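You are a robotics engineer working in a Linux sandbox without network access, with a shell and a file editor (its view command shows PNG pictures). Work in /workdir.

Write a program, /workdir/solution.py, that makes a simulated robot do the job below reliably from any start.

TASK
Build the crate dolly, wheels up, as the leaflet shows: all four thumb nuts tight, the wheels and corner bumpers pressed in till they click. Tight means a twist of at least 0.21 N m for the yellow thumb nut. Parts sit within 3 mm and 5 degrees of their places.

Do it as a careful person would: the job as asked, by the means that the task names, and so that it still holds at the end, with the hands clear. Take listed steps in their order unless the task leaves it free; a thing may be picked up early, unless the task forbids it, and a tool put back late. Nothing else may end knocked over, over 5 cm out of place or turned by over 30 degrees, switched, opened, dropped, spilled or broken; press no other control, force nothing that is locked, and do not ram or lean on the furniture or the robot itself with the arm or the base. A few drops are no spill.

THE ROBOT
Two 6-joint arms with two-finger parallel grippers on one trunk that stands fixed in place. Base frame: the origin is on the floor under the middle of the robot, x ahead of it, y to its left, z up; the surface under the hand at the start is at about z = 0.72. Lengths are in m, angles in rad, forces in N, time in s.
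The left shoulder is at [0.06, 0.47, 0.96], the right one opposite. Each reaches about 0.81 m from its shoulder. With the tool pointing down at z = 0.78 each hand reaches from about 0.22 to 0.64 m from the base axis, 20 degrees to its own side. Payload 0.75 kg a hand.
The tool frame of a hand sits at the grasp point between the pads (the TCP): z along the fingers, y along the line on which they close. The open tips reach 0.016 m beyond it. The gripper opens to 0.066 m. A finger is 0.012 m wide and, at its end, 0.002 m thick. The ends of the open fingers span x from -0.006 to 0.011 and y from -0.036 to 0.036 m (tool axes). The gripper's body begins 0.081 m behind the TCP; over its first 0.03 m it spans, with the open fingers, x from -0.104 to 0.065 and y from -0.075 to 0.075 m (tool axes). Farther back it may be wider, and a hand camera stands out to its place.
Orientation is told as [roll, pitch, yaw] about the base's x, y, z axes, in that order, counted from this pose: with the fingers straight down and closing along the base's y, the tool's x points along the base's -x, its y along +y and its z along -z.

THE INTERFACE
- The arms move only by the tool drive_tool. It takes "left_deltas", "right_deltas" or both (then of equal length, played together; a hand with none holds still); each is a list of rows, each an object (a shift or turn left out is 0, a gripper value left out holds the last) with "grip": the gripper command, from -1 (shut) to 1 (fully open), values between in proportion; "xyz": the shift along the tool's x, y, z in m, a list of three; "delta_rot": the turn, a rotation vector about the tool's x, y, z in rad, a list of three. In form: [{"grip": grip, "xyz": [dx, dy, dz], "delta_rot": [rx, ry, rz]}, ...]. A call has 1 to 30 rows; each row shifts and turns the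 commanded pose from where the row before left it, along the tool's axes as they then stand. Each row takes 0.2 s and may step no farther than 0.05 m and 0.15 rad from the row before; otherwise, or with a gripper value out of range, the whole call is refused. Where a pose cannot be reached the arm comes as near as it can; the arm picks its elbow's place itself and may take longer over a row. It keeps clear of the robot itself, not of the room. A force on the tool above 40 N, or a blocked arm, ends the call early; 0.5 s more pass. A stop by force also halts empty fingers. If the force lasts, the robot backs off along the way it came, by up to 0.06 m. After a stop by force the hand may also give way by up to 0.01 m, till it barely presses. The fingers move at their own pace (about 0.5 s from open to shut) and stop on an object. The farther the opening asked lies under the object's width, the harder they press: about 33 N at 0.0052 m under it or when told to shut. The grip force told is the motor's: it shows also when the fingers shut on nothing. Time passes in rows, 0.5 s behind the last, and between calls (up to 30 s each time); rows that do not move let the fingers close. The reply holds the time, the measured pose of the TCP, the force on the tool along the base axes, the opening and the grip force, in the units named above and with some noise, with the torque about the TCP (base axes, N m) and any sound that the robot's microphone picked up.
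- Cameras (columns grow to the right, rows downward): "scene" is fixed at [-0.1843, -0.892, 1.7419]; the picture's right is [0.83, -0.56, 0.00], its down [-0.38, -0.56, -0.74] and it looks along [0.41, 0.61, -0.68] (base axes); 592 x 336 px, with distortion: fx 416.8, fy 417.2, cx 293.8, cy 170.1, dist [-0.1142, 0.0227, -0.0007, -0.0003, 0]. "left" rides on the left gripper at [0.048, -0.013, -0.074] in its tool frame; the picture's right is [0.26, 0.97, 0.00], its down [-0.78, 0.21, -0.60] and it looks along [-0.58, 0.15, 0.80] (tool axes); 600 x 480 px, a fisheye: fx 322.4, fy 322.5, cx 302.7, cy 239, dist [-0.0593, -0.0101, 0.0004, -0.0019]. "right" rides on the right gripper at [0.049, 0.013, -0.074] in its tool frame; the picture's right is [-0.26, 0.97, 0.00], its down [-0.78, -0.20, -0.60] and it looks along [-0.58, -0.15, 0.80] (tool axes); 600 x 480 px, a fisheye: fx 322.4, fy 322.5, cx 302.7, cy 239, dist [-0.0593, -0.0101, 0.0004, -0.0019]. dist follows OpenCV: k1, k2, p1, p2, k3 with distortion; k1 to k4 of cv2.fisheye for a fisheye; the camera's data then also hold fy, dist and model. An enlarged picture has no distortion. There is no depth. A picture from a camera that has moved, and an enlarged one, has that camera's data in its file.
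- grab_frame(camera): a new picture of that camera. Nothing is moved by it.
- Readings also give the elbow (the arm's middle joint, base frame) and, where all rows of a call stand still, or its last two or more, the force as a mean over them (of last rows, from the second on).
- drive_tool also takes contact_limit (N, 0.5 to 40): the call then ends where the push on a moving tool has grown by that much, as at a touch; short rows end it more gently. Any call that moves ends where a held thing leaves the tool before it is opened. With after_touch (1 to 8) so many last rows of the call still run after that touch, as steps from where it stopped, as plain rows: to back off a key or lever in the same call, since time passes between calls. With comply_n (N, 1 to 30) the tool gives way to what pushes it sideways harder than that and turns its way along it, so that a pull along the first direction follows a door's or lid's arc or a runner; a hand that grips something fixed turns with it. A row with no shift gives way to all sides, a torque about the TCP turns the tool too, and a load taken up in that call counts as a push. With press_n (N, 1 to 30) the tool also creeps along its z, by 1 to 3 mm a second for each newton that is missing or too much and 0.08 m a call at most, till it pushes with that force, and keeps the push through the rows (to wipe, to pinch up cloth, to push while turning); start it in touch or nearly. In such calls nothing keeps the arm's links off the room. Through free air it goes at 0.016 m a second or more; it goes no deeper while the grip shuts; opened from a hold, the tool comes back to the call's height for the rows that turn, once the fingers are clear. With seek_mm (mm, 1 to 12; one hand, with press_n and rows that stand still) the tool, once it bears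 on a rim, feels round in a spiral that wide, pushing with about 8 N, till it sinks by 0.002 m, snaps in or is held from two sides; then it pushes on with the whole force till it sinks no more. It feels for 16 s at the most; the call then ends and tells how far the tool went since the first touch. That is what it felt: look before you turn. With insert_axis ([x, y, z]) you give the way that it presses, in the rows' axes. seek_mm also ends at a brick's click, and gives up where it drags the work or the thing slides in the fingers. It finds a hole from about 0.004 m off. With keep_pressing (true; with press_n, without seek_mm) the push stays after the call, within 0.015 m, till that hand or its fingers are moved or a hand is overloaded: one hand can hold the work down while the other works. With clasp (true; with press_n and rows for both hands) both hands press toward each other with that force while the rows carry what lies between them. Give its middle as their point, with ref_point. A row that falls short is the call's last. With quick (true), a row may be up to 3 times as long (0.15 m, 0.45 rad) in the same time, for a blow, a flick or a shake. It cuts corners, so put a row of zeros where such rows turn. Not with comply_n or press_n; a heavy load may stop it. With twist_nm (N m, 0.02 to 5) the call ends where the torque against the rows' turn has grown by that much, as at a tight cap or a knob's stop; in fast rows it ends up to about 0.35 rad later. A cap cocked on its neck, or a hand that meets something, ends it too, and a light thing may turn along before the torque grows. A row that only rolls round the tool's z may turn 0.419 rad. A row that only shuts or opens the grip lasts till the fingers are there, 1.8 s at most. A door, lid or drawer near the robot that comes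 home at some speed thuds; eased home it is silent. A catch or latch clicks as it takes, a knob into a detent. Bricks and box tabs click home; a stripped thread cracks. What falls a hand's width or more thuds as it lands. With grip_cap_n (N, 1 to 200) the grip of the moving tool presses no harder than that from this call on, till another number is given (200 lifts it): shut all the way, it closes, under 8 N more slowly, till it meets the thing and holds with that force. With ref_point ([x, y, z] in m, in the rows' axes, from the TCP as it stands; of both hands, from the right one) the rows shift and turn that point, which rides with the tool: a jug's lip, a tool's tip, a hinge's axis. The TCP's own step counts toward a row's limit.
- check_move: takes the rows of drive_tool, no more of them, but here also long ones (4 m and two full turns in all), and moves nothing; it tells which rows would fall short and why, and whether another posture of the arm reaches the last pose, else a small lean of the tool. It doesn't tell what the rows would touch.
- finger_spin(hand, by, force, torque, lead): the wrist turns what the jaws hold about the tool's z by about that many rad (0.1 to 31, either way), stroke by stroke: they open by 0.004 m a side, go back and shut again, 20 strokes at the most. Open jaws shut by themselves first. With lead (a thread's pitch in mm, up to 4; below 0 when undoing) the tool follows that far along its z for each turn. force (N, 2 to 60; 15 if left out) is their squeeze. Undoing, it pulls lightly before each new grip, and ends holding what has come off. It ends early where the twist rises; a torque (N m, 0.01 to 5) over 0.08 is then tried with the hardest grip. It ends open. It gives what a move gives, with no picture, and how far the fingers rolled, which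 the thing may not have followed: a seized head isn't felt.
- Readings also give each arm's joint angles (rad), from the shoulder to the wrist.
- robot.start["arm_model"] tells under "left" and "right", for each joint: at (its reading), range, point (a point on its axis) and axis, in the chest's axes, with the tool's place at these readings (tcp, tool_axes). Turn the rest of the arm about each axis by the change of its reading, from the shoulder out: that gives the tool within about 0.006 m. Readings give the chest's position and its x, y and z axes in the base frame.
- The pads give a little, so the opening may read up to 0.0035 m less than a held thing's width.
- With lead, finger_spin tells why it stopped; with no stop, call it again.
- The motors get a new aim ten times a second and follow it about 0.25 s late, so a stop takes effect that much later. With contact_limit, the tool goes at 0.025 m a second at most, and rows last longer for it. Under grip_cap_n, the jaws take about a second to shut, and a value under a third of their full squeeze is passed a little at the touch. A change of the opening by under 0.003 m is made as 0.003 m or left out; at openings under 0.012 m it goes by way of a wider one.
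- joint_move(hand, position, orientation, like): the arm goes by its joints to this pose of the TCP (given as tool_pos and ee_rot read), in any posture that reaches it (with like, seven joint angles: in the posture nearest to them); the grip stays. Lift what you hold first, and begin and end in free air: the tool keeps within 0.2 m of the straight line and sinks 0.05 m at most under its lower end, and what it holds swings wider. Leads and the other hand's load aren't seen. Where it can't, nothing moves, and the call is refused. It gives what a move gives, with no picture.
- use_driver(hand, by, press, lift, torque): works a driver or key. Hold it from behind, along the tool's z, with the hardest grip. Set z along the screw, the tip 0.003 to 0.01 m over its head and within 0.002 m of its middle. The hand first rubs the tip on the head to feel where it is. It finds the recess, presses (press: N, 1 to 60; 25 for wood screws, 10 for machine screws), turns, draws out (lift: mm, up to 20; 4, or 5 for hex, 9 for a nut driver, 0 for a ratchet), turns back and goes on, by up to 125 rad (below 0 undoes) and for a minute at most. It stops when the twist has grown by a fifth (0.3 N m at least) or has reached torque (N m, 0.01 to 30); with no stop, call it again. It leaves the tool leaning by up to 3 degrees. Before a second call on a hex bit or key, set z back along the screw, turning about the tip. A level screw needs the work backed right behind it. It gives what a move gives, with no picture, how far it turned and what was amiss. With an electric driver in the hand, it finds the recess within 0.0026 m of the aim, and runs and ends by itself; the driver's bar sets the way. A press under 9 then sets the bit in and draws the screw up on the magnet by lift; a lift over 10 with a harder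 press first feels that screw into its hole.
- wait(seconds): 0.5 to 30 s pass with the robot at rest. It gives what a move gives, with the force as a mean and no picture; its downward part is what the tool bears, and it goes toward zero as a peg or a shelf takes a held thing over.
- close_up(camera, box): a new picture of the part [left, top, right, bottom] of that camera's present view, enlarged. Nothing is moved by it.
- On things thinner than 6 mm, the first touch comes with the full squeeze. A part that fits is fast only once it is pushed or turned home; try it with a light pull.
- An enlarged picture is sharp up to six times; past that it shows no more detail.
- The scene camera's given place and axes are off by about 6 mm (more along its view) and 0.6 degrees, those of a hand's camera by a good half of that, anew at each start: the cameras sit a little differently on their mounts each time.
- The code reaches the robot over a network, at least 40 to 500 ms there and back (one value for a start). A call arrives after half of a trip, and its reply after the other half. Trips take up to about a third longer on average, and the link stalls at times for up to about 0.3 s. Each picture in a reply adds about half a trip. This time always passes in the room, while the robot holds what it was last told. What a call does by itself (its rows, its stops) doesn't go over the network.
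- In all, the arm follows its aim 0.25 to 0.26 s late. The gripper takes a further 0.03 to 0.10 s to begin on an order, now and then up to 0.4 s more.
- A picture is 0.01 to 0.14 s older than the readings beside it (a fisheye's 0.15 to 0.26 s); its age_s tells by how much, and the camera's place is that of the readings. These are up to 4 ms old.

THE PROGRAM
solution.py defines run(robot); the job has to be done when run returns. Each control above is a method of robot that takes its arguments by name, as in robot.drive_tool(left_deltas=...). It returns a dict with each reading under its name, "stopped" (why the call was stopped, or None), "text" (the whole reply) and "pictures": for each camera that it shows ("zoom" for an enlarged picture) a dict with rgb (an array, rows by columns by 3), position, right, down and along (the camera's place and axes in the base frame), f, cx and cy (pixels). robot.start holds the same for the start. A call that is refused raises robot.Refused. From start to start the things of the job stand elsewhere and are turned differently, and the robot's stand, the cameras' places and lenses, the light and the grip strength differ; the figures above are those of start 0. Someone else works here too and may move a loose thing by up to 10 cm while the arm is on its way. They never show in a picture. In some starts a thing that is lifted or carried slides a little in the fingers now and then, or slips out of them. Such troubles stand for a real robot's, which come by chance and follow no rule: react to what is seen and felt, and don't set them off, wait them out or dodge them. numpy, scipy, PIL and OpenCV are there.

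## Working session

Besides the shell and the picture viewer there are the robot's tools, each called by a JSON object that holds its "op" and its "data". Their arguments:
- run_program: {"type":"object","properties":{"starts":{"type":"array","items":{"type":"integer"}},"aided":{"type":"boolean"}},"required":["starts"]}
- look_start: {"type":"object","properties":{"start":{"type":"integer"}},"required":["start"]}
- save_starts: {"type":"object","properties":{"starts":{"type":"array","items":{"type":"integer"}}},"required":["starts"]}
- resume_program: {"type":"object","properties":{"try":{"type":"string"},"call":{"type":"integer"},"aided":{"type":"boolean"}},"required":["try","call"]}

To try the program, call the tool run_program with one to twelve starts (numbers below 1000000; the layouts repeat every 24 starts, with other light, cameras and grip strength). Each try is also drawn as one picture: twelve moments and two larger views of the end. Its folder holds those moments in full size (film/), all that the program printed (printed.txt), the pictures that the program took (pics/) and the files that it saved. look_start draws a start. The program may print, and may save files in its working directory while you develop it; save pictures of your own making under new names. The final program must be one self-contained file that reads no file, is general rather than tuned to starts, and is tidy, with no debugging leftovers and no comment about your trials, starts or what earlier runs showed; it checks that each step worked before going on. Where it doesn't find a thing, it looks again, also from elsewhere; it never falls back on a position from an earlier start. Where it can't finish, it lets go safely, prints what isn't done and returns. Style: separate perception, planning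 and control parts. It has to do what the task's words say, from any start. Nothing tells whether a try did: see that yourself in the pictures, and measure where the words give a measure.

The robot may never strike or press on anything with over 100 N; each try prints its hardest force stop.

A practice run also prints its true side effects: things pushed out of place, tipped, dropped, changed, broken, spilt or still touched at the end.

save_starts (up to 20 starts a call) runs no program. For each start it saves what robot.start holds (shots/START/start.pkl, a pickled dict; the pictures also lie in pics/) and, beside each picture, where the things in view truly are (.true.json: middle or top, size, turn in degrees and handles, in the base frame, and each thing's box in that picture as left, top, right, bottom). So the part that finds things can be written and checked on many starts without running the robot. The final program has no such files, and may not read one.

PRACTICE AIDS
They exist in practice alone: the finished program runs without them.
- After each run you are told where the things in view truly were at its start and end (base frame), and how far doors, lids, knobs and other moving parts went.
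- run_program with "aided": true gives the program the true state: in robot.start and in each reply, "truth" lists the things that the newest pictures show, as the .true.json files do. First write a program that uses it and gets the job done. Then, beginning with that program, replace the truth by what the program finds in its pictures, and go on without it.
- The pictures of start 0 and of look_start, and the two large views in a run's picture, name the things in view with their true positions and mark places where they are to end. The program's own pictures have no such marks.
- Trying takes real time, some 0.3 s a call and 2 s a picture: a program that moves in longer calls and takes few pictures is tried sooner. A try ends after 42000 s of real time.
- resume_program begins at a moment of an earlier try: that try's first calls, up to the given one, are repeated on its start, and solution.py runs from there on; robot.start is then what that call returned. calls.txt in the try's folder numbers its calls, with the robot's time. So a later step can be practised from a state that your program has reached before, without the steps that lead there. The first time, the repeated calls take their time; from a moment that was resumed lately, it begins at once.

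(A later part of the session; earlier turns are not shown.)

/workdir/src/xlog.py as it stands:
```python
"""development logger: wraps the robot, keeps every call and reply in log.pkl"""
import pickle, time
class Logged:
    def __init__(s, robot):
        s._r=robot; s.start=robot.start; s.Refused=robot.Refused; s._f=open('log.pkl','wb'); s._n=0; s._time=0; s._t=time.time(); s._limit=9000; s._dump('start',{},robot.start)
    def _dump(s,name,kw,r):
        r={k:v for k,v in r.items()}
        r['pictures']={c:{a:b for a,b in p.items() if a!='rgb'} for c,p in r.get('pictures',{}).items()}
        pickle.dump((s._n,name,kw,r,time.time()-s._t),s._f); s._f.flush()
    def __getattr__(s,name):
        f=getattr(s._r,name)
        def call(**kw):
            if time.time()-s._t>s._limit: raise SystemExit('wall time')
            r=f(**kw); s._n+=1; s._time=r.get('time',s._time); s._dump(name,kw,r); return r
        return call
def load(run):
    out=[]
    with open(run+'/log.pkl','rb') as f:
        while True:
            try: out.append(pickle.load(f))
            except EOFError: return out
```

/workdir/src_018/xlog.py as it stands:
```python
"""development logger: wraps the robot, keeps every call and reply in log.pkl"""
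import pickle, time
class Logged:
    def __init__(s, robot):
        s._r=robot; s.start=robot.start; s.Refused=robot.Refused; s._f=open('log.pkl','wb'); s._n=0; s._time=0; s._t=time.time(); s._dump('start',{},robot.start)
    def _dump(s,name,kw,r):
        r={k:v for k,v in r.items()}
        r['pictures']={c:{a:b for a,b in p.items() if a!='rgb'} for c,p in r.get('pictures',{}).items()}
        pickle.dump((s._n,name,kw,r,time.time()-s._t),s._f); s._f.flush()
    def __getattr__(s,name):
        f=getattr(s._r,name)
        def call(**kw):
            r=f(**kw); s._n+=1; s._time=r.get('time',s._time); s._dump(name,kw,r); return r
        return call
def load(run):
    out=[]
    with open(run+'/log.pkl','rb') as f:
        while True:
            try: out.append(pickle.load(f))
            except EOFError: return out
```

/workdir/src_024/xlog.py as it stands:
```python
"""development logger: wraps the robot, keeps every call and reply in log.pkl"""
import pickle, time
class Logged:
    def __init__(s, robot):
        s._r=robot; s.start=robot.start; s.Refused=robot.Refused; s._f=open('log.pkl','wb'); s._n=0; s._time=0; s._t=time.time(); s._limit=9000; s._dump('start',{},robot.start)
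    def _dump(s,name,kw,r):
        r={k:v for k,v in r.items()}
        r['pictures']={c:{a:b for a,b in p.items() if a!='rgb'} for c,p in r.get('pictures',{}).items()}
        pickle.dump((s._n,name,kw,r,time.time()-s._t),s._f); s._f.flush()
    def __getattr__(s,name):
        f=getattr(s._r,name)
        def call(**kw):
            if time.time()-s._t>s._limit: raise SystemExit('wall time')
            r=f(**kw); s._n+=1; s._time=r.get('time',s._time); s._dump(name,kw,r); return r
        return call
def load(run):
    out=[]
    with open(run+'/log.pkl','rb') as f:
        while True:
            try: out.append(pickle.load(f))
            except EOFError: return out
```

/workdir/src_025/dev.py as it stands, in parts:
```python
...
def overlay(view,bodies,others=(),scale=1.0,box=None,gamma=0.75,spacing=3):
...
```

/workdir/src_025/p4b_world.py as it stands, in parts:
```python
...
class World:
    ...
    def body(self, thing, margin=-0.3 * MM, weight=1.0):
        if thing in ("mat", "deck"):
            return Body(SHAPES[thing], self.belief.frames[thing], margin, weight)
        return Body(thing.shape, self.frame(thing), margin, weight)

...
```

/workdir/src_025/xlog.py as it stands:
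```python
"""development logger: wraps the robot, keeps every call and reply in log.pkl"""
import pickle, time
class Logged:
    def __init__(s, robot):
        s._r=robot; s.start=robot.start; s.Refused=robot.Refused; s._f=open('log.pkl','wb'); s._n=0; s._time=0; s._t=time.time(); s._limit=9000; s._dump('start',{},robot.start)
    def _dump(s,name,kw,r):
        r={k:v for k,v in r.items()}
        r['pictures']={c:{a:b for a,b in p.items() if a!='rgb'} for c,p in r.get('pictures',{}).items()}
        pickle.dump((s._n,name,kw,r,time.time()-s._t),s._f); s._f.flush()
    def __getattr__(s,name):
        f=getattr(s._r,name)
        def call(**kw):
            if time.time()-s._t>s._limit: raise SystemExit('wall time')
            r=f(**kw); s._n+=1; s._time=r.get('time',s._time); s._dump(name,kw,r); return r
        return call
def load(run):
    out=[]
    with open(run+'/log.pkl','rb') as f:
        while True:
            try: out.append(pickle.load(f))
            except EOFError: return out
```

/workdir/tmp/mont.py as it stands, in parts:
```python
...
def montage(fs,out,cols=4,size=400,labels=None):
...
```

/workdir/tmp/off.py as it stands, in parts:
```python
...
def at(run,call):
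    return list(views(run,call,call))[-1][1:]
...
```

```bash
cd /workdir/tmp; cat lv.sh; grep -v "  go\|^[0-9]* go" ../runs/026_start112/x.txt | awk '$1<=112' | cut -c1-110 | grep -v "lower\|lined\|at grip" | head -150
```

```text
#!/bin/bash
# lv.sh RUN A B [grep -v pattern]
awk -v a=$2 -v b=$3 '$1>=a && $1<=b' /workdir/runs/$1/x.txt | grep -v -E "${4:-anchor}" | cut -c1-${5:-130} | awk '{k=$1" "$2; if($2=="refit" && k==p){next}; p=k; print}'
5 calibrate right 0.93 [-0.2 -1.5 -4.5 -0.9 -2.6  1. ]
5   anchor deck 0.60 596 [ 11.7  -1.7  -1.9  -6.   -5.5 -85.1] 
5   anchor mat 0.45 124 [-0.2  1.4  0.2  5.2 -0.3  4.7] 
5 ADMIT fork 0.53 [ 425.9 -231.5  726.3] tilt 0 []
5 ADMIT nut 0.56 [ 413.  -299.1  725.7] tilt 0 []
5 ADMIT wheel 0.71 [ 493.5 -305.4  750.2] tilt 89 []
5 ADMIT wheel 0.65 [ 584.3 -309.7  750. ] tilt 90 []
7   anchor deck 0.65 615 [  0.2 -11.2  -0.2   0.6   5.2   1.6] 
7   anchor mat 0.59 223 [ 0.3  0.1  0.2  1.5  1.2 -4.7] 
7   refit brace 0.73 322 [  0.1  -2.   -0.8   2.9 -14.7   2.3]
7 ADMIT nut 0.73 [ 425.4 -303.9  725.2] tilt 1 []
9   anchor deck 0.78 148 [ 1.9  0.6  0.6  0.9 -0.1  1.8] 
9   anchor mat 0.73 186 [ 0.5 -1.   0.3 -1.4  0.8 -3.7] 
11   anchor mat 0.60 111 [ 0.5  1.5  0.4  4.  -0.4 -0.3] 
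11 ADMIT nut 0.58 [ 442.3 -425.   719.8] tilt 1 []
11 ADMIT bumper 0.66 [ 498.6 -429.4  719.4] tilt 1 []
13   anchor mat 0.84 68 [ 0.8  1.6  0.6  2.8 -2.9 -0.4] 
13   refit wheel 0.69 94 [ -0.3   1.5  -0.1 -22.7  -0.8   9.4]
13   refit nut 0.75 52 [ 0.7 -0.6 -0.7  0.4 -0.9 -1.2]
13   refit bumper 0.80 46 [ 0.8  0.7 -2.4  2.8 -5.3  1.1]
15   anchor deck 0.61 145 [ 0.9  0.8 -1.1  2.5 -3.9  2.8] 
15   anchor mat 0.85 125 [ 0.4 -1.1 -0.7 -2.2  0.2 -3.4] 
15   refit fork 0.53 165 [-0.4 -0.2 -0.1  7.8  4.   9. ]
15   refit wheel 0.57 73 [-0.3 -0.8  0.2 13.4 -0.8  1.2]
15   refit wheel 0.55 58 [ 0.4  1.1  0.4  7.3 -0.5  2.8]
15   refit nut 0.72 54 [-1.1  1.7  0.3  5.3  2.3  0.5]
15   refit nut 0.74 46 [-0.4 -1.3 -1.   6.8  2.  -0.9]
15   refit bumper 0.93 42 [-0.  -3.1 -0.5 -1.4 -0.1 -1.8]
15 ADMIT fork 0.40 [ 642.5 -238.6  725.4] tilt 0 []
17   anchor deck 0.80 107 [ 2.   1.8 -0.3  1.4  0.9  4.5] 
17   anchor mat 0.79 101 [ 0.1 -0.6  0.  -1.4 -0.3 -1.8] 
17   refit wheel 0.67 81 [-1.2  1.4  0.6  5.7  0.8  0.1]
17   refit fork 0.50 180 [-1.   0.1 -0.3 14.3 -3.7 -1.9]
17 ADMIT fork 0.50 [ 642.6 -239.4  725.3] tilt 1 []
17 ADMIT bumper 0.95 [ 594.3 -414.1  719.4] tilt 8 []
19   anchor mat 0.83 78 [ 0.7  0.8  0.6 -0.  -3.2  1.7] 
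19   refit bumper 0.93 47 [-1.   3.7 -0.6  7.1 -5.2 -2.1]
22 calibrate left 0.91 [ 1.4 -2.  -1.   1.7  1.1  1.1]
22   anchor deck 0.46 527 [ -6.8   1.6   0.7 -30.1  16.6  68.9] 
22   anchor mat 0.62 113 [-0.3  0.2  0.3 -0.6  1.9  1.2] 
22 ADMIT wheel 0.73 [574.6 306.5 745.6] tilt 1 []
22 ADMIT wheel 0.65 [504.5 395.1 745.4] tilt 0 []
24   anchor deck 0.44 633 [-0.2  0.3  1.9 -3.8  2.6 -3.3] 
24   anchor mat 0.80 184 [ 0.4 -0.4 -0.2 -2.2  1.2  4.1] 
24   refit brace 0.93 318 [-0.1  0.4 -0.2 -0.5  2.4 -0.3]
24 ADMIT bumper 0.87 [348.5 393.5 726.8] tilt 0 []
26   anchor deck FAILED 0.35 160
26   anchor mat 0.81 228 [-0.3  0.3 -0.5  1.4  3.2 -1. ] 
26   refit bumper 0.92 36 [ 0.5  1.5 -0.8 -0.8 -0.8  0.2]
26 ADMIT nut 0.60 [380.  522.1 719.3] tilt 1 []
28   anchor mat 0.63 103 [-1.1  1.3 -0.6  4.1  4.9 -0.9] 
28   refit nut 0.60 45 [ 0.9 -0.3 -0.9 -1.1  6.5  0. ]
28 ADMIT nut 0.57 [480.1 488.7 719.2] tilt 1 []
30   anchor mat 0.73 84 [-0.4 -0.2 -0.8  1.9  2.1 -3.3] 
30   refit wheel 0.45 124 [ 0.4  0.3 -0.5  0.1  3.   0.2]
30   refit nut 0.37 50 [ 0.2  0.  -0.2 -0.3 -1.1 -0.2]
32   anchor deck 0.45 146 [ 0.5 -0.4 -0.6  1.4 -0.9 -3.1] 
32   anchor mat 0.78 213 [ 0.   0.2 -0.3 -0.5  0.7  2.4] 
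32   refit wheel 0.77 123 [-0.  -0.1  0.3 -5.2 -1.2  2. ]
32   refit wheel 0.65 140 [-0.3 -0.1  0.8  5.8 -2.5  0.7]
32   refit nut 0.38 41 [-0.5  1.2 -0.3 -4.7  1.   0.7]
32 ADMIT bumper 0.70 [656.8 360.9 727.4] tilt 2 []
34   anchor deck 0.44 104 [ 0.4 -0.3 -0.7  1.6 -0.1 -2.1] 
34   anchor mat 0.75 158 [ 0.1  0.1 -0.5 -1.6  0.7  2.5] 
34   refit wheel 0.48 138 [ 0.  -0.1  0.4 -7.5 -4.7  2.6]
34   refit bumper 0.90 50 [ 1.2  0.1 -1.6  2.1 -0.7 -1.6]
36   anchor mat 0.69 76 [-0.2 -0.  -1.1  0.7  1.7  0.8] 
36   refit bumper 0.95 42 [ 0.1  0.5 -0.5  0.3 -1.3 -0.5]
36 CHECKPOINT t=78 cpu=16
36 SEARCH fork 0
38   anchor deck 0.47 548 [ 0.2  0.1  0.7 -0.9  0.5 -0.2] 
38   anchor mat 0.72 78 [-0.2  0.1  0.4 -0.8  1.1  0.2] 
38   refit wheel 0.70 69 [-0.4 -0.7  0.3 -0.5 -1.2 -0.2]
40   anchor deck 0.39 639 [-0.2 -0.3  0.3 -0.1 -0.4 -0.1] 
40   anchor mat 0.68 75 [ 0.3  0.1  0.  -1.4  0.1  1.9] 
42   anchor deck 0.51 654 [-0.9  0.1  1.5  0.4  4.2  0.6] 
42   anchor mat 0.69 56 [ 0.3 -0.3 -0.8 -1.5 -0.4 -1.6] 
42   refit wheel 0.70 111 [ 0.4 -1.3 -0.2 -1.   1.7  1.6]
44   anchor deck 0.51 115 [ 0.4 -0.4 -0.9  0.8  0.2 -1.4] 
44   anchor mat 0.81 208 [ 0.2  0.  -0.1  0.1  0.5  0.6] 
44   refit wheel 0.79 132 [-0.3  1.1  0.1 -4.9 -1.5  1. ]
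44   refit wheel 0.65 147 [-0.1 -0.2  0.4  1.1 -4.2  3.7]
44   refit nut 0.34 37 [-0.4  1.3 -0.1 -4.1  1.1 -0. ]
44   hint [481.  486.6 731.8]
46   anchor deck 0.42 85 [ 0.9 -0.9 -1.6  0.4  0.8 -1. ] 
46   anchor mat 0.69 154 [ 0.   0.  -0.3 -0.5 -0.1  0.6] 
46   refit wheel 0.50 137 [-0.   0.1  0.1 -9.9 -1.3 -0.3]
46   refit bumper 0.96 51 [ 0.5 -0.5 -0.3  3.4 -1.8 -0.3]
46   hint [638.5 584.2 731.7]
46   hint [710.5 564.2 731.7]
48   anchor deck 0.46 627 [ 0.4 -0.1  1.4 -3.3  0.9 -1.5] 
48   anchor mat 0.83 199 [ 0.   0.   0.1 -1.   1.6  2.8] 
48   refit brace 0.95 341 [-0.2  0.1  0.4 -0.5  2.6  0.1]
51   anchor deck 0.56 658 [-0.1  0.2 -1.5 -5.7 -3.2 -2.9] 
51   anchor mat 0.57 73 [-0.4  0.1  0.3  0.4  0.7  3.6] 
51   refit fork 0.48 157 [ 0.2  0.5 -0.2 -6.6 -2.5 -6.3]
53   anchor deck 0.62 544 [-0.  -0.8  0.2  4.6  0.3  2.2] 
53   anchor mat 0.66 64 [ 0.5 -0.2 -0.2  0.7 -0.8 -0.8] 
53   refit fork 0.52 172 [-0.1  0.3  0.4 -0.9  1.7 -3.3]
53   refit wheel 0.70 100 [-0.1 -1.1  0.1 17.2 -0.8  0.9]
53   hint [ 577.  -231.8  737.9]
55   anchor deck 0.63 666 [ 1.  -0.1 -0.2 -0.2  3.9  0.6] 
55   anchor mat 0.81 49 [ 0.2 -0.6 -0.1 -0.5  0.9  0.3] 
55   refit wheel 0.67 97 [ 0.2 -0.7 -0.2  6.1  0.1  2.2]
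55   refit fork 0.40 170 [ 0.5 -1.3  0.1 16.7 -7.2  1.9]
57   anchor deck 0.60 606 [ 0.3 -1.1  0.4 -1.9  3.8  2.8] 
57   anchor mat 0.60 222 [-0.2  0.2 -0.1  1.4  1.3 -3. ] 
57   refit brace 0.88 336 [-0.3  1.6  0.1 -2.1  2.4 -1.4]
57   hint [ 437.  -240.6  737.9]
59   anchor deck 0.57 173 [ 0.5 -0.1  0.6 -0.1  0.3  4.3] 
59   anchor mat 0.74 150 [-0.4  0.2  0.4  1.5  0.3 -4.1] 
59   refit fork 0.54 185 [ 0.1 -0.7 -0.3 -2.8  3.7  6.6]
59   refit wheel 0.55 77 [ 1.  -0.2 -0.3 -2.  -0.  -8.9]
59   refit nut 0.53 54 [ 0.9 -0.5 -1.2  1.6  0.5 -1.1]
59   refit nut 0.76 39 [ 0.5 -0.7 -0.6  3.9  3.5 -1.4]
59 ADMIT fork 0.50 [ 639.5 -233.4  726.3] tilt 0 []
59 ADMIT fork 0.58 [ 436.9 -235.9  726.6] tilt 0 []
61   anchor deck 0.69 125 [ 0.3  0.3  0.   0.6 -2.5  2.2] 
61   anchor mat 0.88 116 [ 0.3 -0.5 -0.5 -0.5  0.2 -3.4] 
61   refit wheel 0.62 82 [ 0.1  0.5  0.1  1.9  0.5 -1.1]
61   refit wheel 0.60 69 [ 1.3  0.5  0.2 -3.9 -0.5  4. ]
61   refit nut 0.77 57 [ 0.1  0.3  0.4 -1.1  0.4 -0.4]
61   refit nut 0.70 46 [-0.5  0.2 -0.4  4.1  0.1 -0.3]
61   refit bumper 0.96 44 [-0.2 -0.2 -0.2 -3.4 -1.1 -0.7]
61   refit fork 0.51 190 [ 0.1  0.2 -0.   6.8 -0.8  4.9]
61 ADMIT fork 0.51 [ 640.8 -232.8  725.8] tilt 1 []
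63   anchor deck 0.86 223 [-1.4 -0.1  1.8 -0.6 -0.3  1.9] 
63   anchor mat 0.81 105 [ 0.9 -0.3 -1.3  0.9 -2.7 -2.5] 
63   refit wheel 0.68 105 [-0.1 -0.1 -0.5  0.6 -0.8 -4.3]
63   refit wheel 0.59 77 [ -0.9  -0.4  -0.7   4.    0.1 -11.8]
63   refit bumper 0.95 37 [-1.1 -0.4 -0.3 -2.8  0.5  0.3]
63   refit bumper 0.96 41 [ 1.6 -4.8  0.4  0.4 -1.9  0.6]
63   refit fork 0.60 169 [  0.   -0.4   0.5  -5.8 -13.2  -2.5]
63   hint [ 481.  -237.1  737.9]
65   anchor deck 0.62 189 [ 0.4  0.  -1.3  3.4 -2.8 -0.4] 
65   anchor mat 0.82 107 [ 0.3 -0.7 -0.4 -1.6 -0.3 -2.2] 
65   refit wheel 0.61 79 [ 0.6 -0.5 -0.   0.6  0.1  0.9]
65   refit wheel 0.55 68 [  0.1  -0.6  -0.8   0.    0.  -12.4]
65   refit nut 0.69 57 [-0.1 -0.5 -0.4  4.2 -1.5  0.5]
65   refit nut 0.72 40 [ 0.1 -1.3 -0.3  5.8 -0.4  0.1]
65   refit fork 0.63 174 [ -0.5  -0.    0.2   2.9  -4.7 -11.5]
67   anchor deck 0.78 144 [ 0.9 -0.2 -0.1 -1.   1.7  1.1] 
67   anchor mat 0.81 171 [ 0.2 -0.   0.5  0.3 -0.  -2.9] 
67   refit nut 0.73 43 [ 1.5 -0.  -0.6 -0.4  3.5  0.6]
67   refit fork 0.42 161 [-1.1 -0.8  0.6 -3.  -2.3  7.3]
70   anchor deck FAILED 0.28 150
70   anchor mat 0.77 232 [ 0.1 -0.5  0.2 -1.1  1.  -0.2] 
70   refit bumper 0.93 42 [ 0.  -0.  -0.3  0.1 -1.   0.4]
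72   anchor mat 0.62 139 [-0.6  0.3 -0.9  0.6  2.6  1.9] 
72   refit nut 0.61 44 [-0.9  0.5 -0.5  1.8  1.   0.9]
```

```bash
cd /workdir/tmp; cat calls.py; python3 calls.py 026_start115 left 873 888 | cut -c1-220; bash lv.sh 026_start115 874 887 'zzz' 150; bash lv.sh 026_start118 869 935 'anchor|refit' 150
```

```text
import sys; sys.path.insert(0,'/workdir/src')
from xlog import load
import numpy as np
np.set_printoptions(precision=1,suppress=True,linewidth=220)
run,side,a,b=sys.argv[1],sys.argv[2],int(sys.argv[3]),int(sys.argv[4])
for n,name,kw,r,t in load('/workdir/runs/'+run):
    if a<=n<=b:
        if name=='grab_frame': print(n,'pic'); continue
        rows=kw.get(side+'_deltas') or []
        sh=np.sum([x.get('xyz',[0,0,0]) for x in rows],0)*1000 if rows else ''; ro=np.sum([x.get('delta_rot',[0,0,0]) for x in rows],0)*1000 if rows else ''
        g=[round(x['grip'],2) for x in rows if 'grip' in x]
        print(n,name[:5],'t%.1f'%r['time'],len(rows),g or '',sh,ro,{k:v for k,v in kw.items() if k in('seek_mm','press_n')} or '','| p',np.array(r[side+'_tool_pos'])*1000,'F',np.array(r[side+'_contact_force']),'Mz %.2f'%r[side+'_torque'][2],'w %.1f'%(r[side+'_width']*1000),'q6 %.3f'%r[side+'_joint angles'][5],(r.get('stopped') or '')[:60],r.get('heard') or '')
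873 drive t1350.7 2  [-0.  -0.4 -0. ] [ 1.8 -0.1 84.2]  | p [382.6 -10.5 784.5] F [ 1.8 -3.1 11.4] Mz 0.06 w 28.0 q6 1.370  
874 drive t1352.1 3 [0.27] [  5.7   2.1 -16. ] [-9.1 23.5 -3.3]  | p [384.5 -13.5 789.3] F [-8.3 11.6 -0.2] Mz 0.03 w 42.0 q6 1.374  
875 drive t1353.1 2  [ 3.   0.9 -9. ] [-16.8  25.3  -1.4]  | p [384.3 -13.5 783.3] F [ 12.4 -17.6  -4.1] Mz -0.05 w 42.0 q6 1.347  
876 drive t1354.0 2  [-3.7 -1.6 -1.2] [  4.8 -16.4  -7.5]  | p [381.5  -9.8 784.2] F [ 4.7 -6.3 -4.5] Mz 0.01 w 42.0 q6 1.363  
877 drive t1357.7 15  [12.1 25.4 -0.9] [ -136.1    37.7 -5397.6]  | p [387.3  -9.7 790.7] F [  9.1 -13.7  -3.3] Mz -0.04 w 42.0 q6 1.361  
878 pic
879 drive t1359.1 2  [-5.9  0.7 27.4] [-15.6 -28.1   3.4]  | p [385.7  -8.1 778.8] F [ 1.1 -2.1  3.1] Mz -0.01 w 42.0 q6 1.339  
880 drive t1360.1 2  [  8.8  -4.  -21.9] [21.6 37.9  0.2]  | p [389.3 -12.1 786.9] F [-3.1  5.  -1.8] Mz 0.03 w 42.0 q6 1.346  
881 drive t1361.1 2  [-9.5  5.  19.6] [-21.5 -41.8  -4.9]  | p [385.   -5.8 776.2] F [ 3.1 -4.8  0.9] Mz -0.03 w 42.0 q6 1.337  
882 drive t1362.1 1 [-1.0] [0 0 0] [0 0 0]  | p [386.5  -4.9 775.7] F [ 4.3 -3.7  2.9] Mz -0.21 w 34.2 q6 1.335  
883 drive t1363.1 2  [ 2.5 -1.4 -1. ] [ 9.   3.5 89.1]  | p [386.6  -5.8 775.8] F [-10.9  16.3   2.9] Mz -0.15 w 33.0 q6 1.344  
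884 drive t1364.5 4  [ 1.3 -2.5 -0.6] [ 12.9   6.5 299.7]  | p [389.2  -6.8 775.9] F [-4.6  7.2 -0.5] Mz 0.69 w 32.8 q6 1.342  
885 drive t1365.9 3 [0.27] [-0.2 -1.1 -6.8] [  4.7   3.2 -78.9]  | p [389.5  -6.9 776.1] F [-1.7  2.7 -1.1] Mz -0.01 w 42.0 q6 1.340  
886 drive t1367.7 6  [  3.6  -1.3 -48.3] [16.1 14.6 -2.3]  | p [390.6  -7.4 812.6] F [ 2.3 -3.5 -5. ] Mz -0.02 w 42.0 q6 1.415  
887 pic
888 drive t1369.6 0     | p [390.8  -7.6 813.7] F [ 2.8 -4.6 -4.2] Mz -0.01 w 42.0 q6 1.415  
878   anchor deck 0.54 1031 [  1.4  -0.5  -0.6  -3.3  -2.  -11.1] 
878   anchor mat 0.68 51 [0.1 0.4 0.  0.5 1.8 3.7] 
878   refit nut 0.64 105 [-0.6  0.3 -1.2 -2.7 -4.5  0.7]
878   verify nut near left [0.6 1.1 5.3]
882   on nut 34.20 [  0.8  -4.7   7.8 -11.7  -5.4  10.2]
883   turn -2.62 lag -9 twist -0.16 [-10.9  16.3   2.9] 33.00 [ 1.  -3.7  7.7]
884   turn -2.32 lag 76 twist 0.69 [-4.6  7.2 -0.5] 32.80 [-0.1 -2.7  7.6]
887   anchor deck 0.52 1051 [  2.3   0.9   0.1  -2.7  -2.5 -14.5] 
887   anchor mat 0.71 98 [-0.4  0.3 -0.6  0.5  3.4  6. ] 
887   refit nut 0.73 91 [-0.7  0.7 -0.7 -1.5  0.4  0.3]
887   verify nut near left [0.9 0.4 1.6]
887   helper 11.20 [ 1.4  1.  -0.3] [ -1.5  -0.1   0.5  -6.8   9.6 -11.6]
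869   deck at [ 0.5  0.3  0.6  0.4  9.4 15.4] from [-95.1  56.7]
869 CHECKPOINT t=1310 cpu=98
869 STEP fasten left nut far left cost 1.2
871 go right 13 [ 305.  -500.   955.7] lean 0 q [-1.2 -3.1 22.8  0.  12.2 -1.5] miss [ 3.9 -1.9  5.9  0.8  1.1 -3.4]
872 go left 18 [472.3  55.9 828.3] lean 3 q [ -8.   10.7   5.8   0.2  15.7 -27.4] miss [ 1.6 -2.2 -2.1  4.7 -3.2  2.1]
873 go right 13 [ 302.7 -210.5  812.8] lean 6 q [ 8.6  2.9 21.4 -1.2  6.9  9.2] miss [ 0.2 -2.   7.7 -2.3  1.6  0.4]
883   steadied 11.10 [4.  2.5 0.8]
884   verify nut far left [0.4 8.5 2.9]
886   verify nut far left [0.3 8.6 5.6]
892   helper 11.10 [ 2.1  2.3 -0.2] [-0.9 -0.4 -1.2 -2.3 -3.4  0.3]
894 TROUBLE something is in the way of the hand 
894 CHECKPOINT t=1347 cpu=99
894 STEP fasten left nut far left cost 2.1
895 go right 14 [ 305.  -500.   955.7] lean 0 q [-1.2 -3.1 22.8  0.1 12.2 -1.5] miss [ 4.  -3.   5.7 -3.3  0.1 -0.3]
896 go left 7 [471.6  56.2 830.2] lean 3 q [ -8.   10.5   6.1   0.3  15.5 -27.4] miss [ 2.  -3.  -1.1  1.1  0.4 -1.9]
900 go right 13 [ 302.1 -210.3  811.9] lean 6 q [ 8.6  3.  21.3 -1.2  6.9  9.1] miss [-3.2 -1.9  5.7 -0.2 -2.1  2.6]
910   steadied 11.10 [0.9 0.9 5.4]
911   verify nut far left [0.2 8.5 2.8]
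913   verify nut far left [0.2 8.6 9. ]
921   on nut 28.90 [ 1.4 -2.3 -2.9 -7.2 -3.5 -4.3]
922   free 2.70 [ 0.8 -0.4 -1.5 -4.  -0.3 -0.5] [-3.   2.7 12.1] 0.05
927   verify nut far left [ 0.5  7.7 11.4]
929   helper 11.10 [0.6 1.1 6.1] [ 0.5 -1.  -1.3 -2.5  2.1 -1.4]
931 TROUBLE something is in the way of the hand 
931 CHECKPOINT t=1397 cpu=101
931 STEP fasten left nut far left cost 4.2
932 go right 13 [ 305.  -500.   955.7] lean 0 q [-1.2 -2.9 22.7  0.1 12.2 -1.4] miss [ 0.5 -2.8  7.1 -3.3 -5.7  0.6]
933 go left 7 [472.1  55.  829.6] lean 3 q [ -8.   10.6   5.9   0.3  15.6 -27.4] miss [ 1.6 -3.  -3.   4.4  1.9  1.5]
```

```bash
cd /workdir/tmp; cat t_v.py; grep -v "  go\|^[0-9]* go" ../runs/026_start112/x.txt | awk '$1>=93 && $1<=112' | cut -c1-110; python3 t_v.py 026_start112:24 026_start112:40 026_start112:53 026_start112:108
```

```text
# t_v.py RUN_startS:call ... -> a.png : deck + all parts overlay, as believed offline
from off import *
ims=[];lab=[]
for a in sys.argv[1:]:
    run,n=a.split(':'); job,v=at(run,int(n))
    ims.append(overlay(v,[job.world.body('deck'),*[job.world.body(p) for p in job.world.parts if p.seat]],())); lab.append(a)
montage(ims,'a.png',min(3,len(ims)),640,lab)
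93   anchor mat 0.69 108 [ 0.1  0.2  0.5  0.7 -0.7 -0. ] 
93 CHECKPOINT t=210 cpu=51
93 STEP carry left brace [-135.4  172.5   10.2] grip 6 cost 1.3 to near
97   anchor deck FAILED 0.36 366
97   anchor mat 0.86 127 [ 1.  -0.   0.4 -0.4 -3.8 -1. ] 
97   refit brace 0.80 243 [ 0.8  0.4 -0.8 -8.   0.4 -0.7]
99   anchor deck FAILED 0.28 278
99   anchor mat 0.89 100 [ 0.5  0.1  0.   0.2 -1.6 -0.6] 
99   refit brace 0.78 266 [-0.1 -0.   0.  -7.4  6.2 -0.3]
101   at grip [-0.5 -0.4 -0.6 -0.8 -1.2  2.7]
102   gripped 39.60 32.40
106   anchor deck 0.44 425 [ 1.5  0.7  0.4 -3.  -2.7  0.3] 
106   anchor mat 0.77 71 [-0.5 -1.  -0.3  0.2 -1.9 -0.5] 
106   refit brace 0.75 244 [ 0.2 -1.2  0.4  1.4 -9.6 -4.6]
108   anchor deck FAILED 0.35 499
108   anchor mat 0.69 82 [-0.5 -0.7 -0.2  0.1 -0.8  0.8] 
108   anchor deck FAILED 0.35 504
108 TROUBLE the deck is not where it was 
108 CHECKPOINT t=236 cpu=53
111   anchor mat 0.79 108 [ 0.3  0.1  0.4 -1.5 -0.4  1.9] 
111   regain 0.38 117 [  0.9  -0.8  -0.4 -10.9 -12.2   1. ]Traceback (most recent call last):
  File "/workdir/tmp/t_v.py", line 5, in <module>
    run,n=a.split(':'); job,v=at(run,int(n))
                              ~~^^^^^^^^^^^^
  File "/workdir/tmp/off.py", line 35, in at
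    return list(views(run,call,call))[-1][1:]
           ~~~~^^^^^^^^^^^^^^^^^^^^^^
  File "/workdir/tmp/off.py", line 24, in views
    k=max(c for c in cks if c<first); job=upgrade(pickle.load(open(d+'/s%04d.pkl'%k,'rb'))); job.rig.robot=r=Fake()
ValueError: max() iterable argument is empty
```

```bash
cd /workdir/tmp; cat > t_raw.py <<'EOF'
from off import *
ims=[];lab=[]
for a in sys.argv[1:]:
    run,n=a.split(':'); job,v=at(run,int(n))
    ims+=[overlay(v,[],()) if 0 else v.rgb, overlay(v,[job.world.body('deck'),*[job.world.body(p) for p in job.world.parts if p.seat]],())]; lab+=[a,a]
montage(ims,'a.png',2,700,lab)
EOF
python3 t_raw.py 026_start112:40 026_start112:108; cat ../src/p3_view.py
```

```text
from p0_base import *
from p1_shape import *
# ======================================================================
# Perception: pictures, and fitting shapes to their edges
# ======================================================================

COLOUR_TRUST = np.array([0, 0.9, 0.6, 0.7, 0.4, 0.8, 0.8])


def edge_strength(gradient):
    """0 for the grain of a picture, towards 1 for a plain edge."""
    square = np.maximum(gradient - 0.006, 0) ** 2
    return square / (square + 0.022 ** 2)


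class View:
    """One picture with its lens and the pose of its camera."""

    BINS = 8

    def __init__(self, picture):
        self.rgb = np.asarray(picture["rgb"])
        self.height, self.width = self.rgb.shape[:2]
        self.model = picture.get("model") if picture.get("dist") is not None else None
        self.dist = picture.get("dist")
        self.focal = np.array([picture["f"], picture.get("fy", picture["f"])], float)
        self.centre = np.array([picture["cx"], picture["cy"]], float)
        axes = np.array([picture["right"], picture["down"], picture["along"]], float).T
        self.frame = pose(picture["position"], Rotation.from_matrix(axes).as_matrix())
        self.blockers = []
        self.tone = cv2.GaussianBlur(np.log(self.rgb.astype(np.float32) + 20), (0, 0), 0.8)
        self._cache = {}

    @property
    def eye(self):
        return self.frame[:3, 3]

    def project(self, points):
        local = (np.asarray(points, float) - self.eye) @ self.frame[:3, :3]
        if self.model == "fisheye":
            off_axis = np.maximum(np.hypot(local[..., 0], local[..., 1]), 1e-9)
            angle = np.minimum(np.arctan2(off_axis, local[..., 2]), 1.5)
            flat = local[..., :2] * (self._fisheye(angle) / off_axis)[..., None]
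        else:
            flat = local[..., :2] / np.maximum(local[..., 2:], 1e-4)
            if self.model:
                flat = self._radial(flat)
        return flat * self.focal + self.centre

    def _fisheye(self, angle):
        k1, k2, k3, k4 = self.dist
        square = angle * angle
        return angle * (1 + square * (k1 + square * (k2 + square * (k3 + square * k4))))

    def _radial(self, flat):
        k1, k2, p1, p2, k3 = self.dist
        x, y = flat[..., 0], flat[..., 1]
        square = np.minimum(x * x + y * y, 1.5)
        gain = 1 + square * (k1 + square * (k2 + square * k3))
        return np.stack([x * gain + 2 * p1 * x * y + p2 * (square + 2 * x * x),
                         y * gain + 2 * p2 * x * y + p1 * (square + 2 * y * y)], -1)

    def contains(self, pixels, border=3):
        inside = ((pixels[..., 0] > border) & (pixels[..., 0] < self.width - 1 - border)
                  & (pixels[..., 1] > border) & (pixels[..., 1] < self.height - 1 - border))
        if self.model == "fisheye":
            inside &= np.linalg.norm(pixels - self.centre, axis=-1) < 0.49 * self.width
        return inside

    def sees(self, points, bodies=()):
        seen = self.contains(self.project(points))
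        for body in (*self.blockers, *bodies):
            if seen.any():
                seen[seen] = ~body.hides(self.eye, points[seen])
        return seen

    def sample(self, image, pixels):
        """The image's values at a table of pixels."""
        return cv2.remap(image, np.asarray(pixels, np.float32), None, cv2.INTER_LINEAR,
                         borderMode=cv2.BORDER_REPLICATE)

    def cached(self, key, make):
        if key not in self._cache:
            self._cache[key] = make()
        return self._cache[key]

    def chroma(self):
        """Yellowness and redness, with the light's colour cast taken out."""
        red, green, blue = cv2.split(self.tone)
        yellowness, redness = (red + green) / 2 - blue, red - green
        grey = (np.abs(yellowness) < 0.18) & (np.abs(redness) < 0.18) & (green > 4.5) & (self.rgb.max(2) < 250)
        if grey.sum() > 2000:
            yellowness -= np.median(yellowness[grey][::7])
            redness -= np.median(redness[grey][::7])
        return yellowness, redness

    def colour(self, name):
        """A picture that steps by about 1 between a thing of this colour and what is round it."""
        def make():
            if name in ("light", "dark"):
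                return self.tone.mean(2) * (3.0 if name == "light" else -3.0)
            yellowness, redness = self.cached("chroma", self.chroma)
            if name == "blue":
                return ramp(-yellowness, 0.12, 0.38)
            if name == "red":
                return ramp(redness, 0.25, 0.5)
            if name == "yellow":
                return ramp(yellowness, 0.35, 0.65) * ramp(redness, 0.55, 0.4)
            return (ramp(yellowness, 0.07, 0.15) * ramp(yellowness, 0.65, 0.5) * ramp(redness, 0.2, 0.1)
                    * ramp(self.tone[..., 1], 3.9, 4.2))
        return self.cached(name, make)

    def edge_maps(self, blur):
        """How near each pixel is to an edge, for each direction of its normal; coarser with more blur."""
        def sharp():
            dx = cv2.Sobel(self.tone, cv2.CV_32F, 1, 0, scale=1 / 8)
            dy = cv2.Sobel(self.tone, cv2.CV_32F, 0, 1, scale=1 / 8)
            xx, xy, yy = (cv2.transform(product, np.full((1, 3), 1 / 3)) for product in (dx * dx, dx * dy, dy * dy))
            spread = np.hypot(xx - yy, 2 * xy) + 1e-12
            size = np.sqrt(spread)
            strength = edge_strength(size) * (size > 0.75 * cv2.dilate(size, np.ones((3, 3), np.uint8)))
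            cosine, sine = (xx - yy) / spread, 2 * xy / spread
            return [(255 * strength * np.clip(2 * math.cos(a) * cosine + 2 * math.sin(a) * sine - 1, 0, 1))
                    .astype(np.uint8) for a in np.arange(self.BINS) * 2 * math.pi / self.BINS]

        def make():
            step = max(1, blur // 4)
            box = np.ones((2 * (blur // 2) + 1,) * 2, np.uint8)
            maps = np.array([cv2.GaussianBlur(cv2.dilate(m, box)[::step, ::step], (0, 0), 0.6 * blur / step)
                             for m in self.cached("edges", sharp)])
            maps[:, [0, -1], :] = maps[:, :, [0, -1]] = 0
            return maps
        return self.cached(("edges", blur), make)


class Outline:
    """The edge points of some bodies that a view shows, spread evenly over the picture."""

    def __init__(self, view, bodies, others=(), spacing=4.0):
        self.view = view
        pieces = []
        for body in bodies:
            points, tangents, outward, colours, weights = body.shape.outline(carry(inverse(body.frame), view.eye))
            axes = body.frame[:3, :3].T
            pieces.append((carry(body.frame, points), tangents @ axes, outward @ axes, colours, weights * body.weight))
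        points, tangents, outward, colours, weights = (np.concatenate(piece) for piece in zip(*pieces))
        pixels = view.project(points)
        keep = view.contains(pixels) & (np.abs((tangents * unit(points - view.eye)).sum(1)) < 0.968)
        keep = np.flatnonzero(keep)
        keep = keep[view.sees(points[keep], (*bodies, *others))]
        keep = keep[np.unique((pixels[keep] // spacing).astype(int) @ (1, 4096), return_index=True)[1]]
        self.points, self.pixels, self.colours, self.weights = points[keep], pixels[keep], colours[keep], weights[keep]
        along, out = (view.project(self.points + 0.1 * MM * way[keep]) - self.pixels for way in (tangents, outward))
        normals = unit(along)[:, ::-1] * (1, -1)
        self.normals = normals * np.where((normals * out).sum(1) < 0, -1, 1)[:, None]

    def __len__(self):
        return len(self.points)

    def thin_out(self, count, random):
        """Keep so many points, the weighty ones rather, which then all count the same."""
        chances = np.cumsum(self.weights)
        keep = np.searchsorted(chances, (np.arange(count) + random.random()) / count * chances[-1])
        keep, repeats = np.unique(keep, return_counts=True)
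        self.points, self.pixels, self.normals = self.points[keep], self.pixels[keep], self.normals[keep]
        self.colours, self.weights = self.colours[keep], repeats / count

    def flow(self, pivot):
        """Pixels moved by each point per unit of twist about the pivot: (points, 2, 6)."""
        step = 0.05 * MM
        shift = np.stack([self.view.project(self.points + step * axis) - self.pixels for axis in np.eye(3)], -1) / step
        return np.concatenate([shift, np.cross((self.points - pivot)[:, None, :], shift)], -1)

    def colour_steps(self, pixels, gap):
        """For a row of pixels for each point: how well the colours to both sides suit its edge."""
        factors = np.ones(pixels.shape[:2], np.float32)
        for index in np.unique(self.colours[self.colours > 0]):
            own = self.colours == index
            image, side = self.view.colour(COLOURS[index]), gap * self.normals[own, None, :]
            step = self.view.sample(image, pixels[own] - side) - self.view.sample(image, pixels[own] + side)
            factors[own] = 1 - COLOUR_TRUST[index] * ramp(step, 0.6, 0.1)
        return factors

    def scores(self, shifts, blur):
        """How well the outline lies on edges, for each column of a table of shifts of its points."""
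        maps, step = self.view.edge_maps(blur), max(1, blur // 4)
        pixels = self.pixels[:, None, :].astype(np.float32) + shifts
        columns = np.clip(pixels[..., 0] / step + 0.5, 0, maps.shape[2] - 1).astype(np.int32)
        rows = np.clip(pixels[..., 1] / step + 0.5, 0, maps.shape[1] - 1).astype(np.int32)
        bins = np.round(np.arctan2(self.normals[:, 1], self.normals[:, 0]) / math.pi * View.BINS).astype(int)
        near = maps[bins[:, None] % View.BINS, rows, columns] * self.colour_steps(pixels, 1.5 + 0.7 * blur)
        return self.weights @ near / (255 * self.weights.sum())

    def edges_found(self, reach):
        """Offsets and strengths of the picture's edges along each point's normal."""
        steps = np.arange(-reach - 2, reach + 3, dtype=float)
        across = self.pixels[:, None, :] + steps[None, :, None] * self.normals[:, None, :]
        along = self.normals[:, None, ::-1] * (1, -1)
        left, middle, right = (self.view.sample(self.view.tone, across + k * along) for k in (-1.3, 0, 1.3))
        profile = (left + middle + right) / 3
        normal = np.sqrt(((profile[:, 2:] - profile[:, :-2]) ** 2).mean(2)) / 2
        sideways = np.sqrt(((right - left) ** 2).mean(2))[:, 2:-2] / 2.6
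        before, here, after = normal[:, :-2], normal[:, 1:-1], normal[:, 2:]
        peak = (here >= before) & (here > after) & (sideways < 0.6 * here)
        offsets = steps[2:-2] + 0.5 * (before - after) / np.minimum(before - 2 * here + after, -1e-9)
        strengths = edge_strength(here) * self.colour_steps(across[:, 2:-2], 2.5)
        return np.where(peak, offsets, 0), np.where(peak, strengths, 0)


class Fit:
    """A fitted twist about a pivot, the share of the outline that bears it out, and what the edges tell."""

    def __init__(self, pivot, twist):
        self.pivot, self.twist = pivot, twist
        self.support, self.count = 0.0, 0
        self.information, self.evidence = np.zeros((6, 6)), np.zeros(6)

    @property
    def motion(self):
        return twisted(np.eye(4), self.twist, self.pivot)


def moved_bodies(bodies, motion):
    return [Body(b.shape, motion @ b.frame, b.margin, b.weight) for b in bodies]


def search_motion(view, bodies, others, pivot, spread, keep=3):
    """Twists that bring the outlines roughly onto edges, best first: a shrinking random search."""
    random = np.random.default_rng(0)
    outline = Outline(view, bodies, others, spacing=5.0)
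    if len(outline) < 5:
        return [np.zeros(6)]
    outline.thin_out(240, random)
    flow = (outline.flow(pivot) @ spread).astype(np.float32)
    gains, modes = np.linalg.eigh(np.einsum("n,nij,nik->jk", outline.weights, flow, flow))
    gains = np.sqrt(np.maximum(gains, 1e-9))

    def score(trials, blur):
        shifts = (flow @ trials.T.astype(np.float32)).transpose(0, 2, 1)
        return outline.scores(shifts, blur) - 0.004 * (trials * trials).sum(1)

    def distinct(trials, scores, apart, count):
        scaled, chosen = trials @ modes * gains, []
        while len(chosen) < count and scores.max() > -np.inf:
            chosen.append(scores.argmax())
            scores[np.linalg.norm(scaled - scaled[chosen[-1]], axis=1) < apart] = -np.inf
        return trials[chosen]

    blurs = [b for b in (16, 8, 4) if b < 0.8 * gains.max()] + [2]
    trials = np.vstack([np.zeros(6), 1.2 * random.standard_normal((600 * len(blurs), 6))])
    for blur in blurs:
        trials = distinct(trials, score(trials, blur), blur, 12)
        for size in (1.0, 0.7, 0.4):
            steps = random.standard_normal((len(trials), 32, 6)) * np.minimum(size * blur / gains, 0.6)
            steps[:, 0] = 0
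            near = trials[:, None] + steps @ modes.T
            best = score(near.reshape(-1, 6), blur).reshape(len(trials), -1).argmax(1)
            trials = near[np.arange(len(trials)), best]
    return list(distinct(trials, score(trials, 2), 3, keep) @ spread.T)


def refine_motion(view, bodies, others, pivot, spread, twist, widths=(4.0, 2.0, 1.0)):
    """Least squares on the nearest edges, with the spread as the prior."""
    prior = np.linalg.inv(spread @ spread.T)
    fit = Fit(pivot, twist)
    for width in widths:
        outline = Outline(view, moved_bodies(bodies, fit.motion), others)
        if len(outline) < 5:
            return Fit(pivot, twist)
        rates = np.einsum("ni,nij->nj", outline.normals, outline.flow(pivot + fit.twist[:3]))
        offsets, strengths = outline.edges_found(int(2.5 * width) + 1)
        rows, step = np.arange(len(rates)), np.zeros(6)
        for scale in np.geomspace(width, max(0.5 * width, 0.7), 5):
            misses = offsets - (rates @ step)[:, None]
            weights = strengths / (1 + (misses / (1.5 * scale)) ** 2) ** 2
            best = weights.argmax(1)
            weight, miss = weights[rows, best] * outline.weights, misses[rows, best]
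            weighted = rates * weight[:, None] / (1.5 * scale) ** 2
            fit.information = weighted.T @ rates
            step = step + np.linalg.solve(prior + fit.information, weighted.T @ miss - prior @ (fit.twist + step))
        fit.twist = np.r_[fit.twist[:3] + step[:3], turn_vector(turn(step[3:]) @ turn(fit.twist[3:]))]
        fit.evidence = (prior + fit.information) @ fit.twist
        fit.support, fit.count = float(weight.sum() / outline.weights.sum()), len(weight)
    return fit


def fit_bodies(view, bodies, pivot, spread, others=(), search=True):
    """The rigid motion of the bodies that lays their outlines on the edges in the view."""
    spread = np.diag(spread) if np.ndim(spread) == 1 else spread
    starts = [np.zeros(6), *(search_motion(view, bodies, others, pivot, spread) if search else [])]
    fits = [refine_motion(view, bodies, others, pivot, spread, twist) for twist in starts]
    return max(fits, key=lambda fit: fit.support - 0.004 * np.square(np.linalg.solve(spread, fit.twist)).sum())
```

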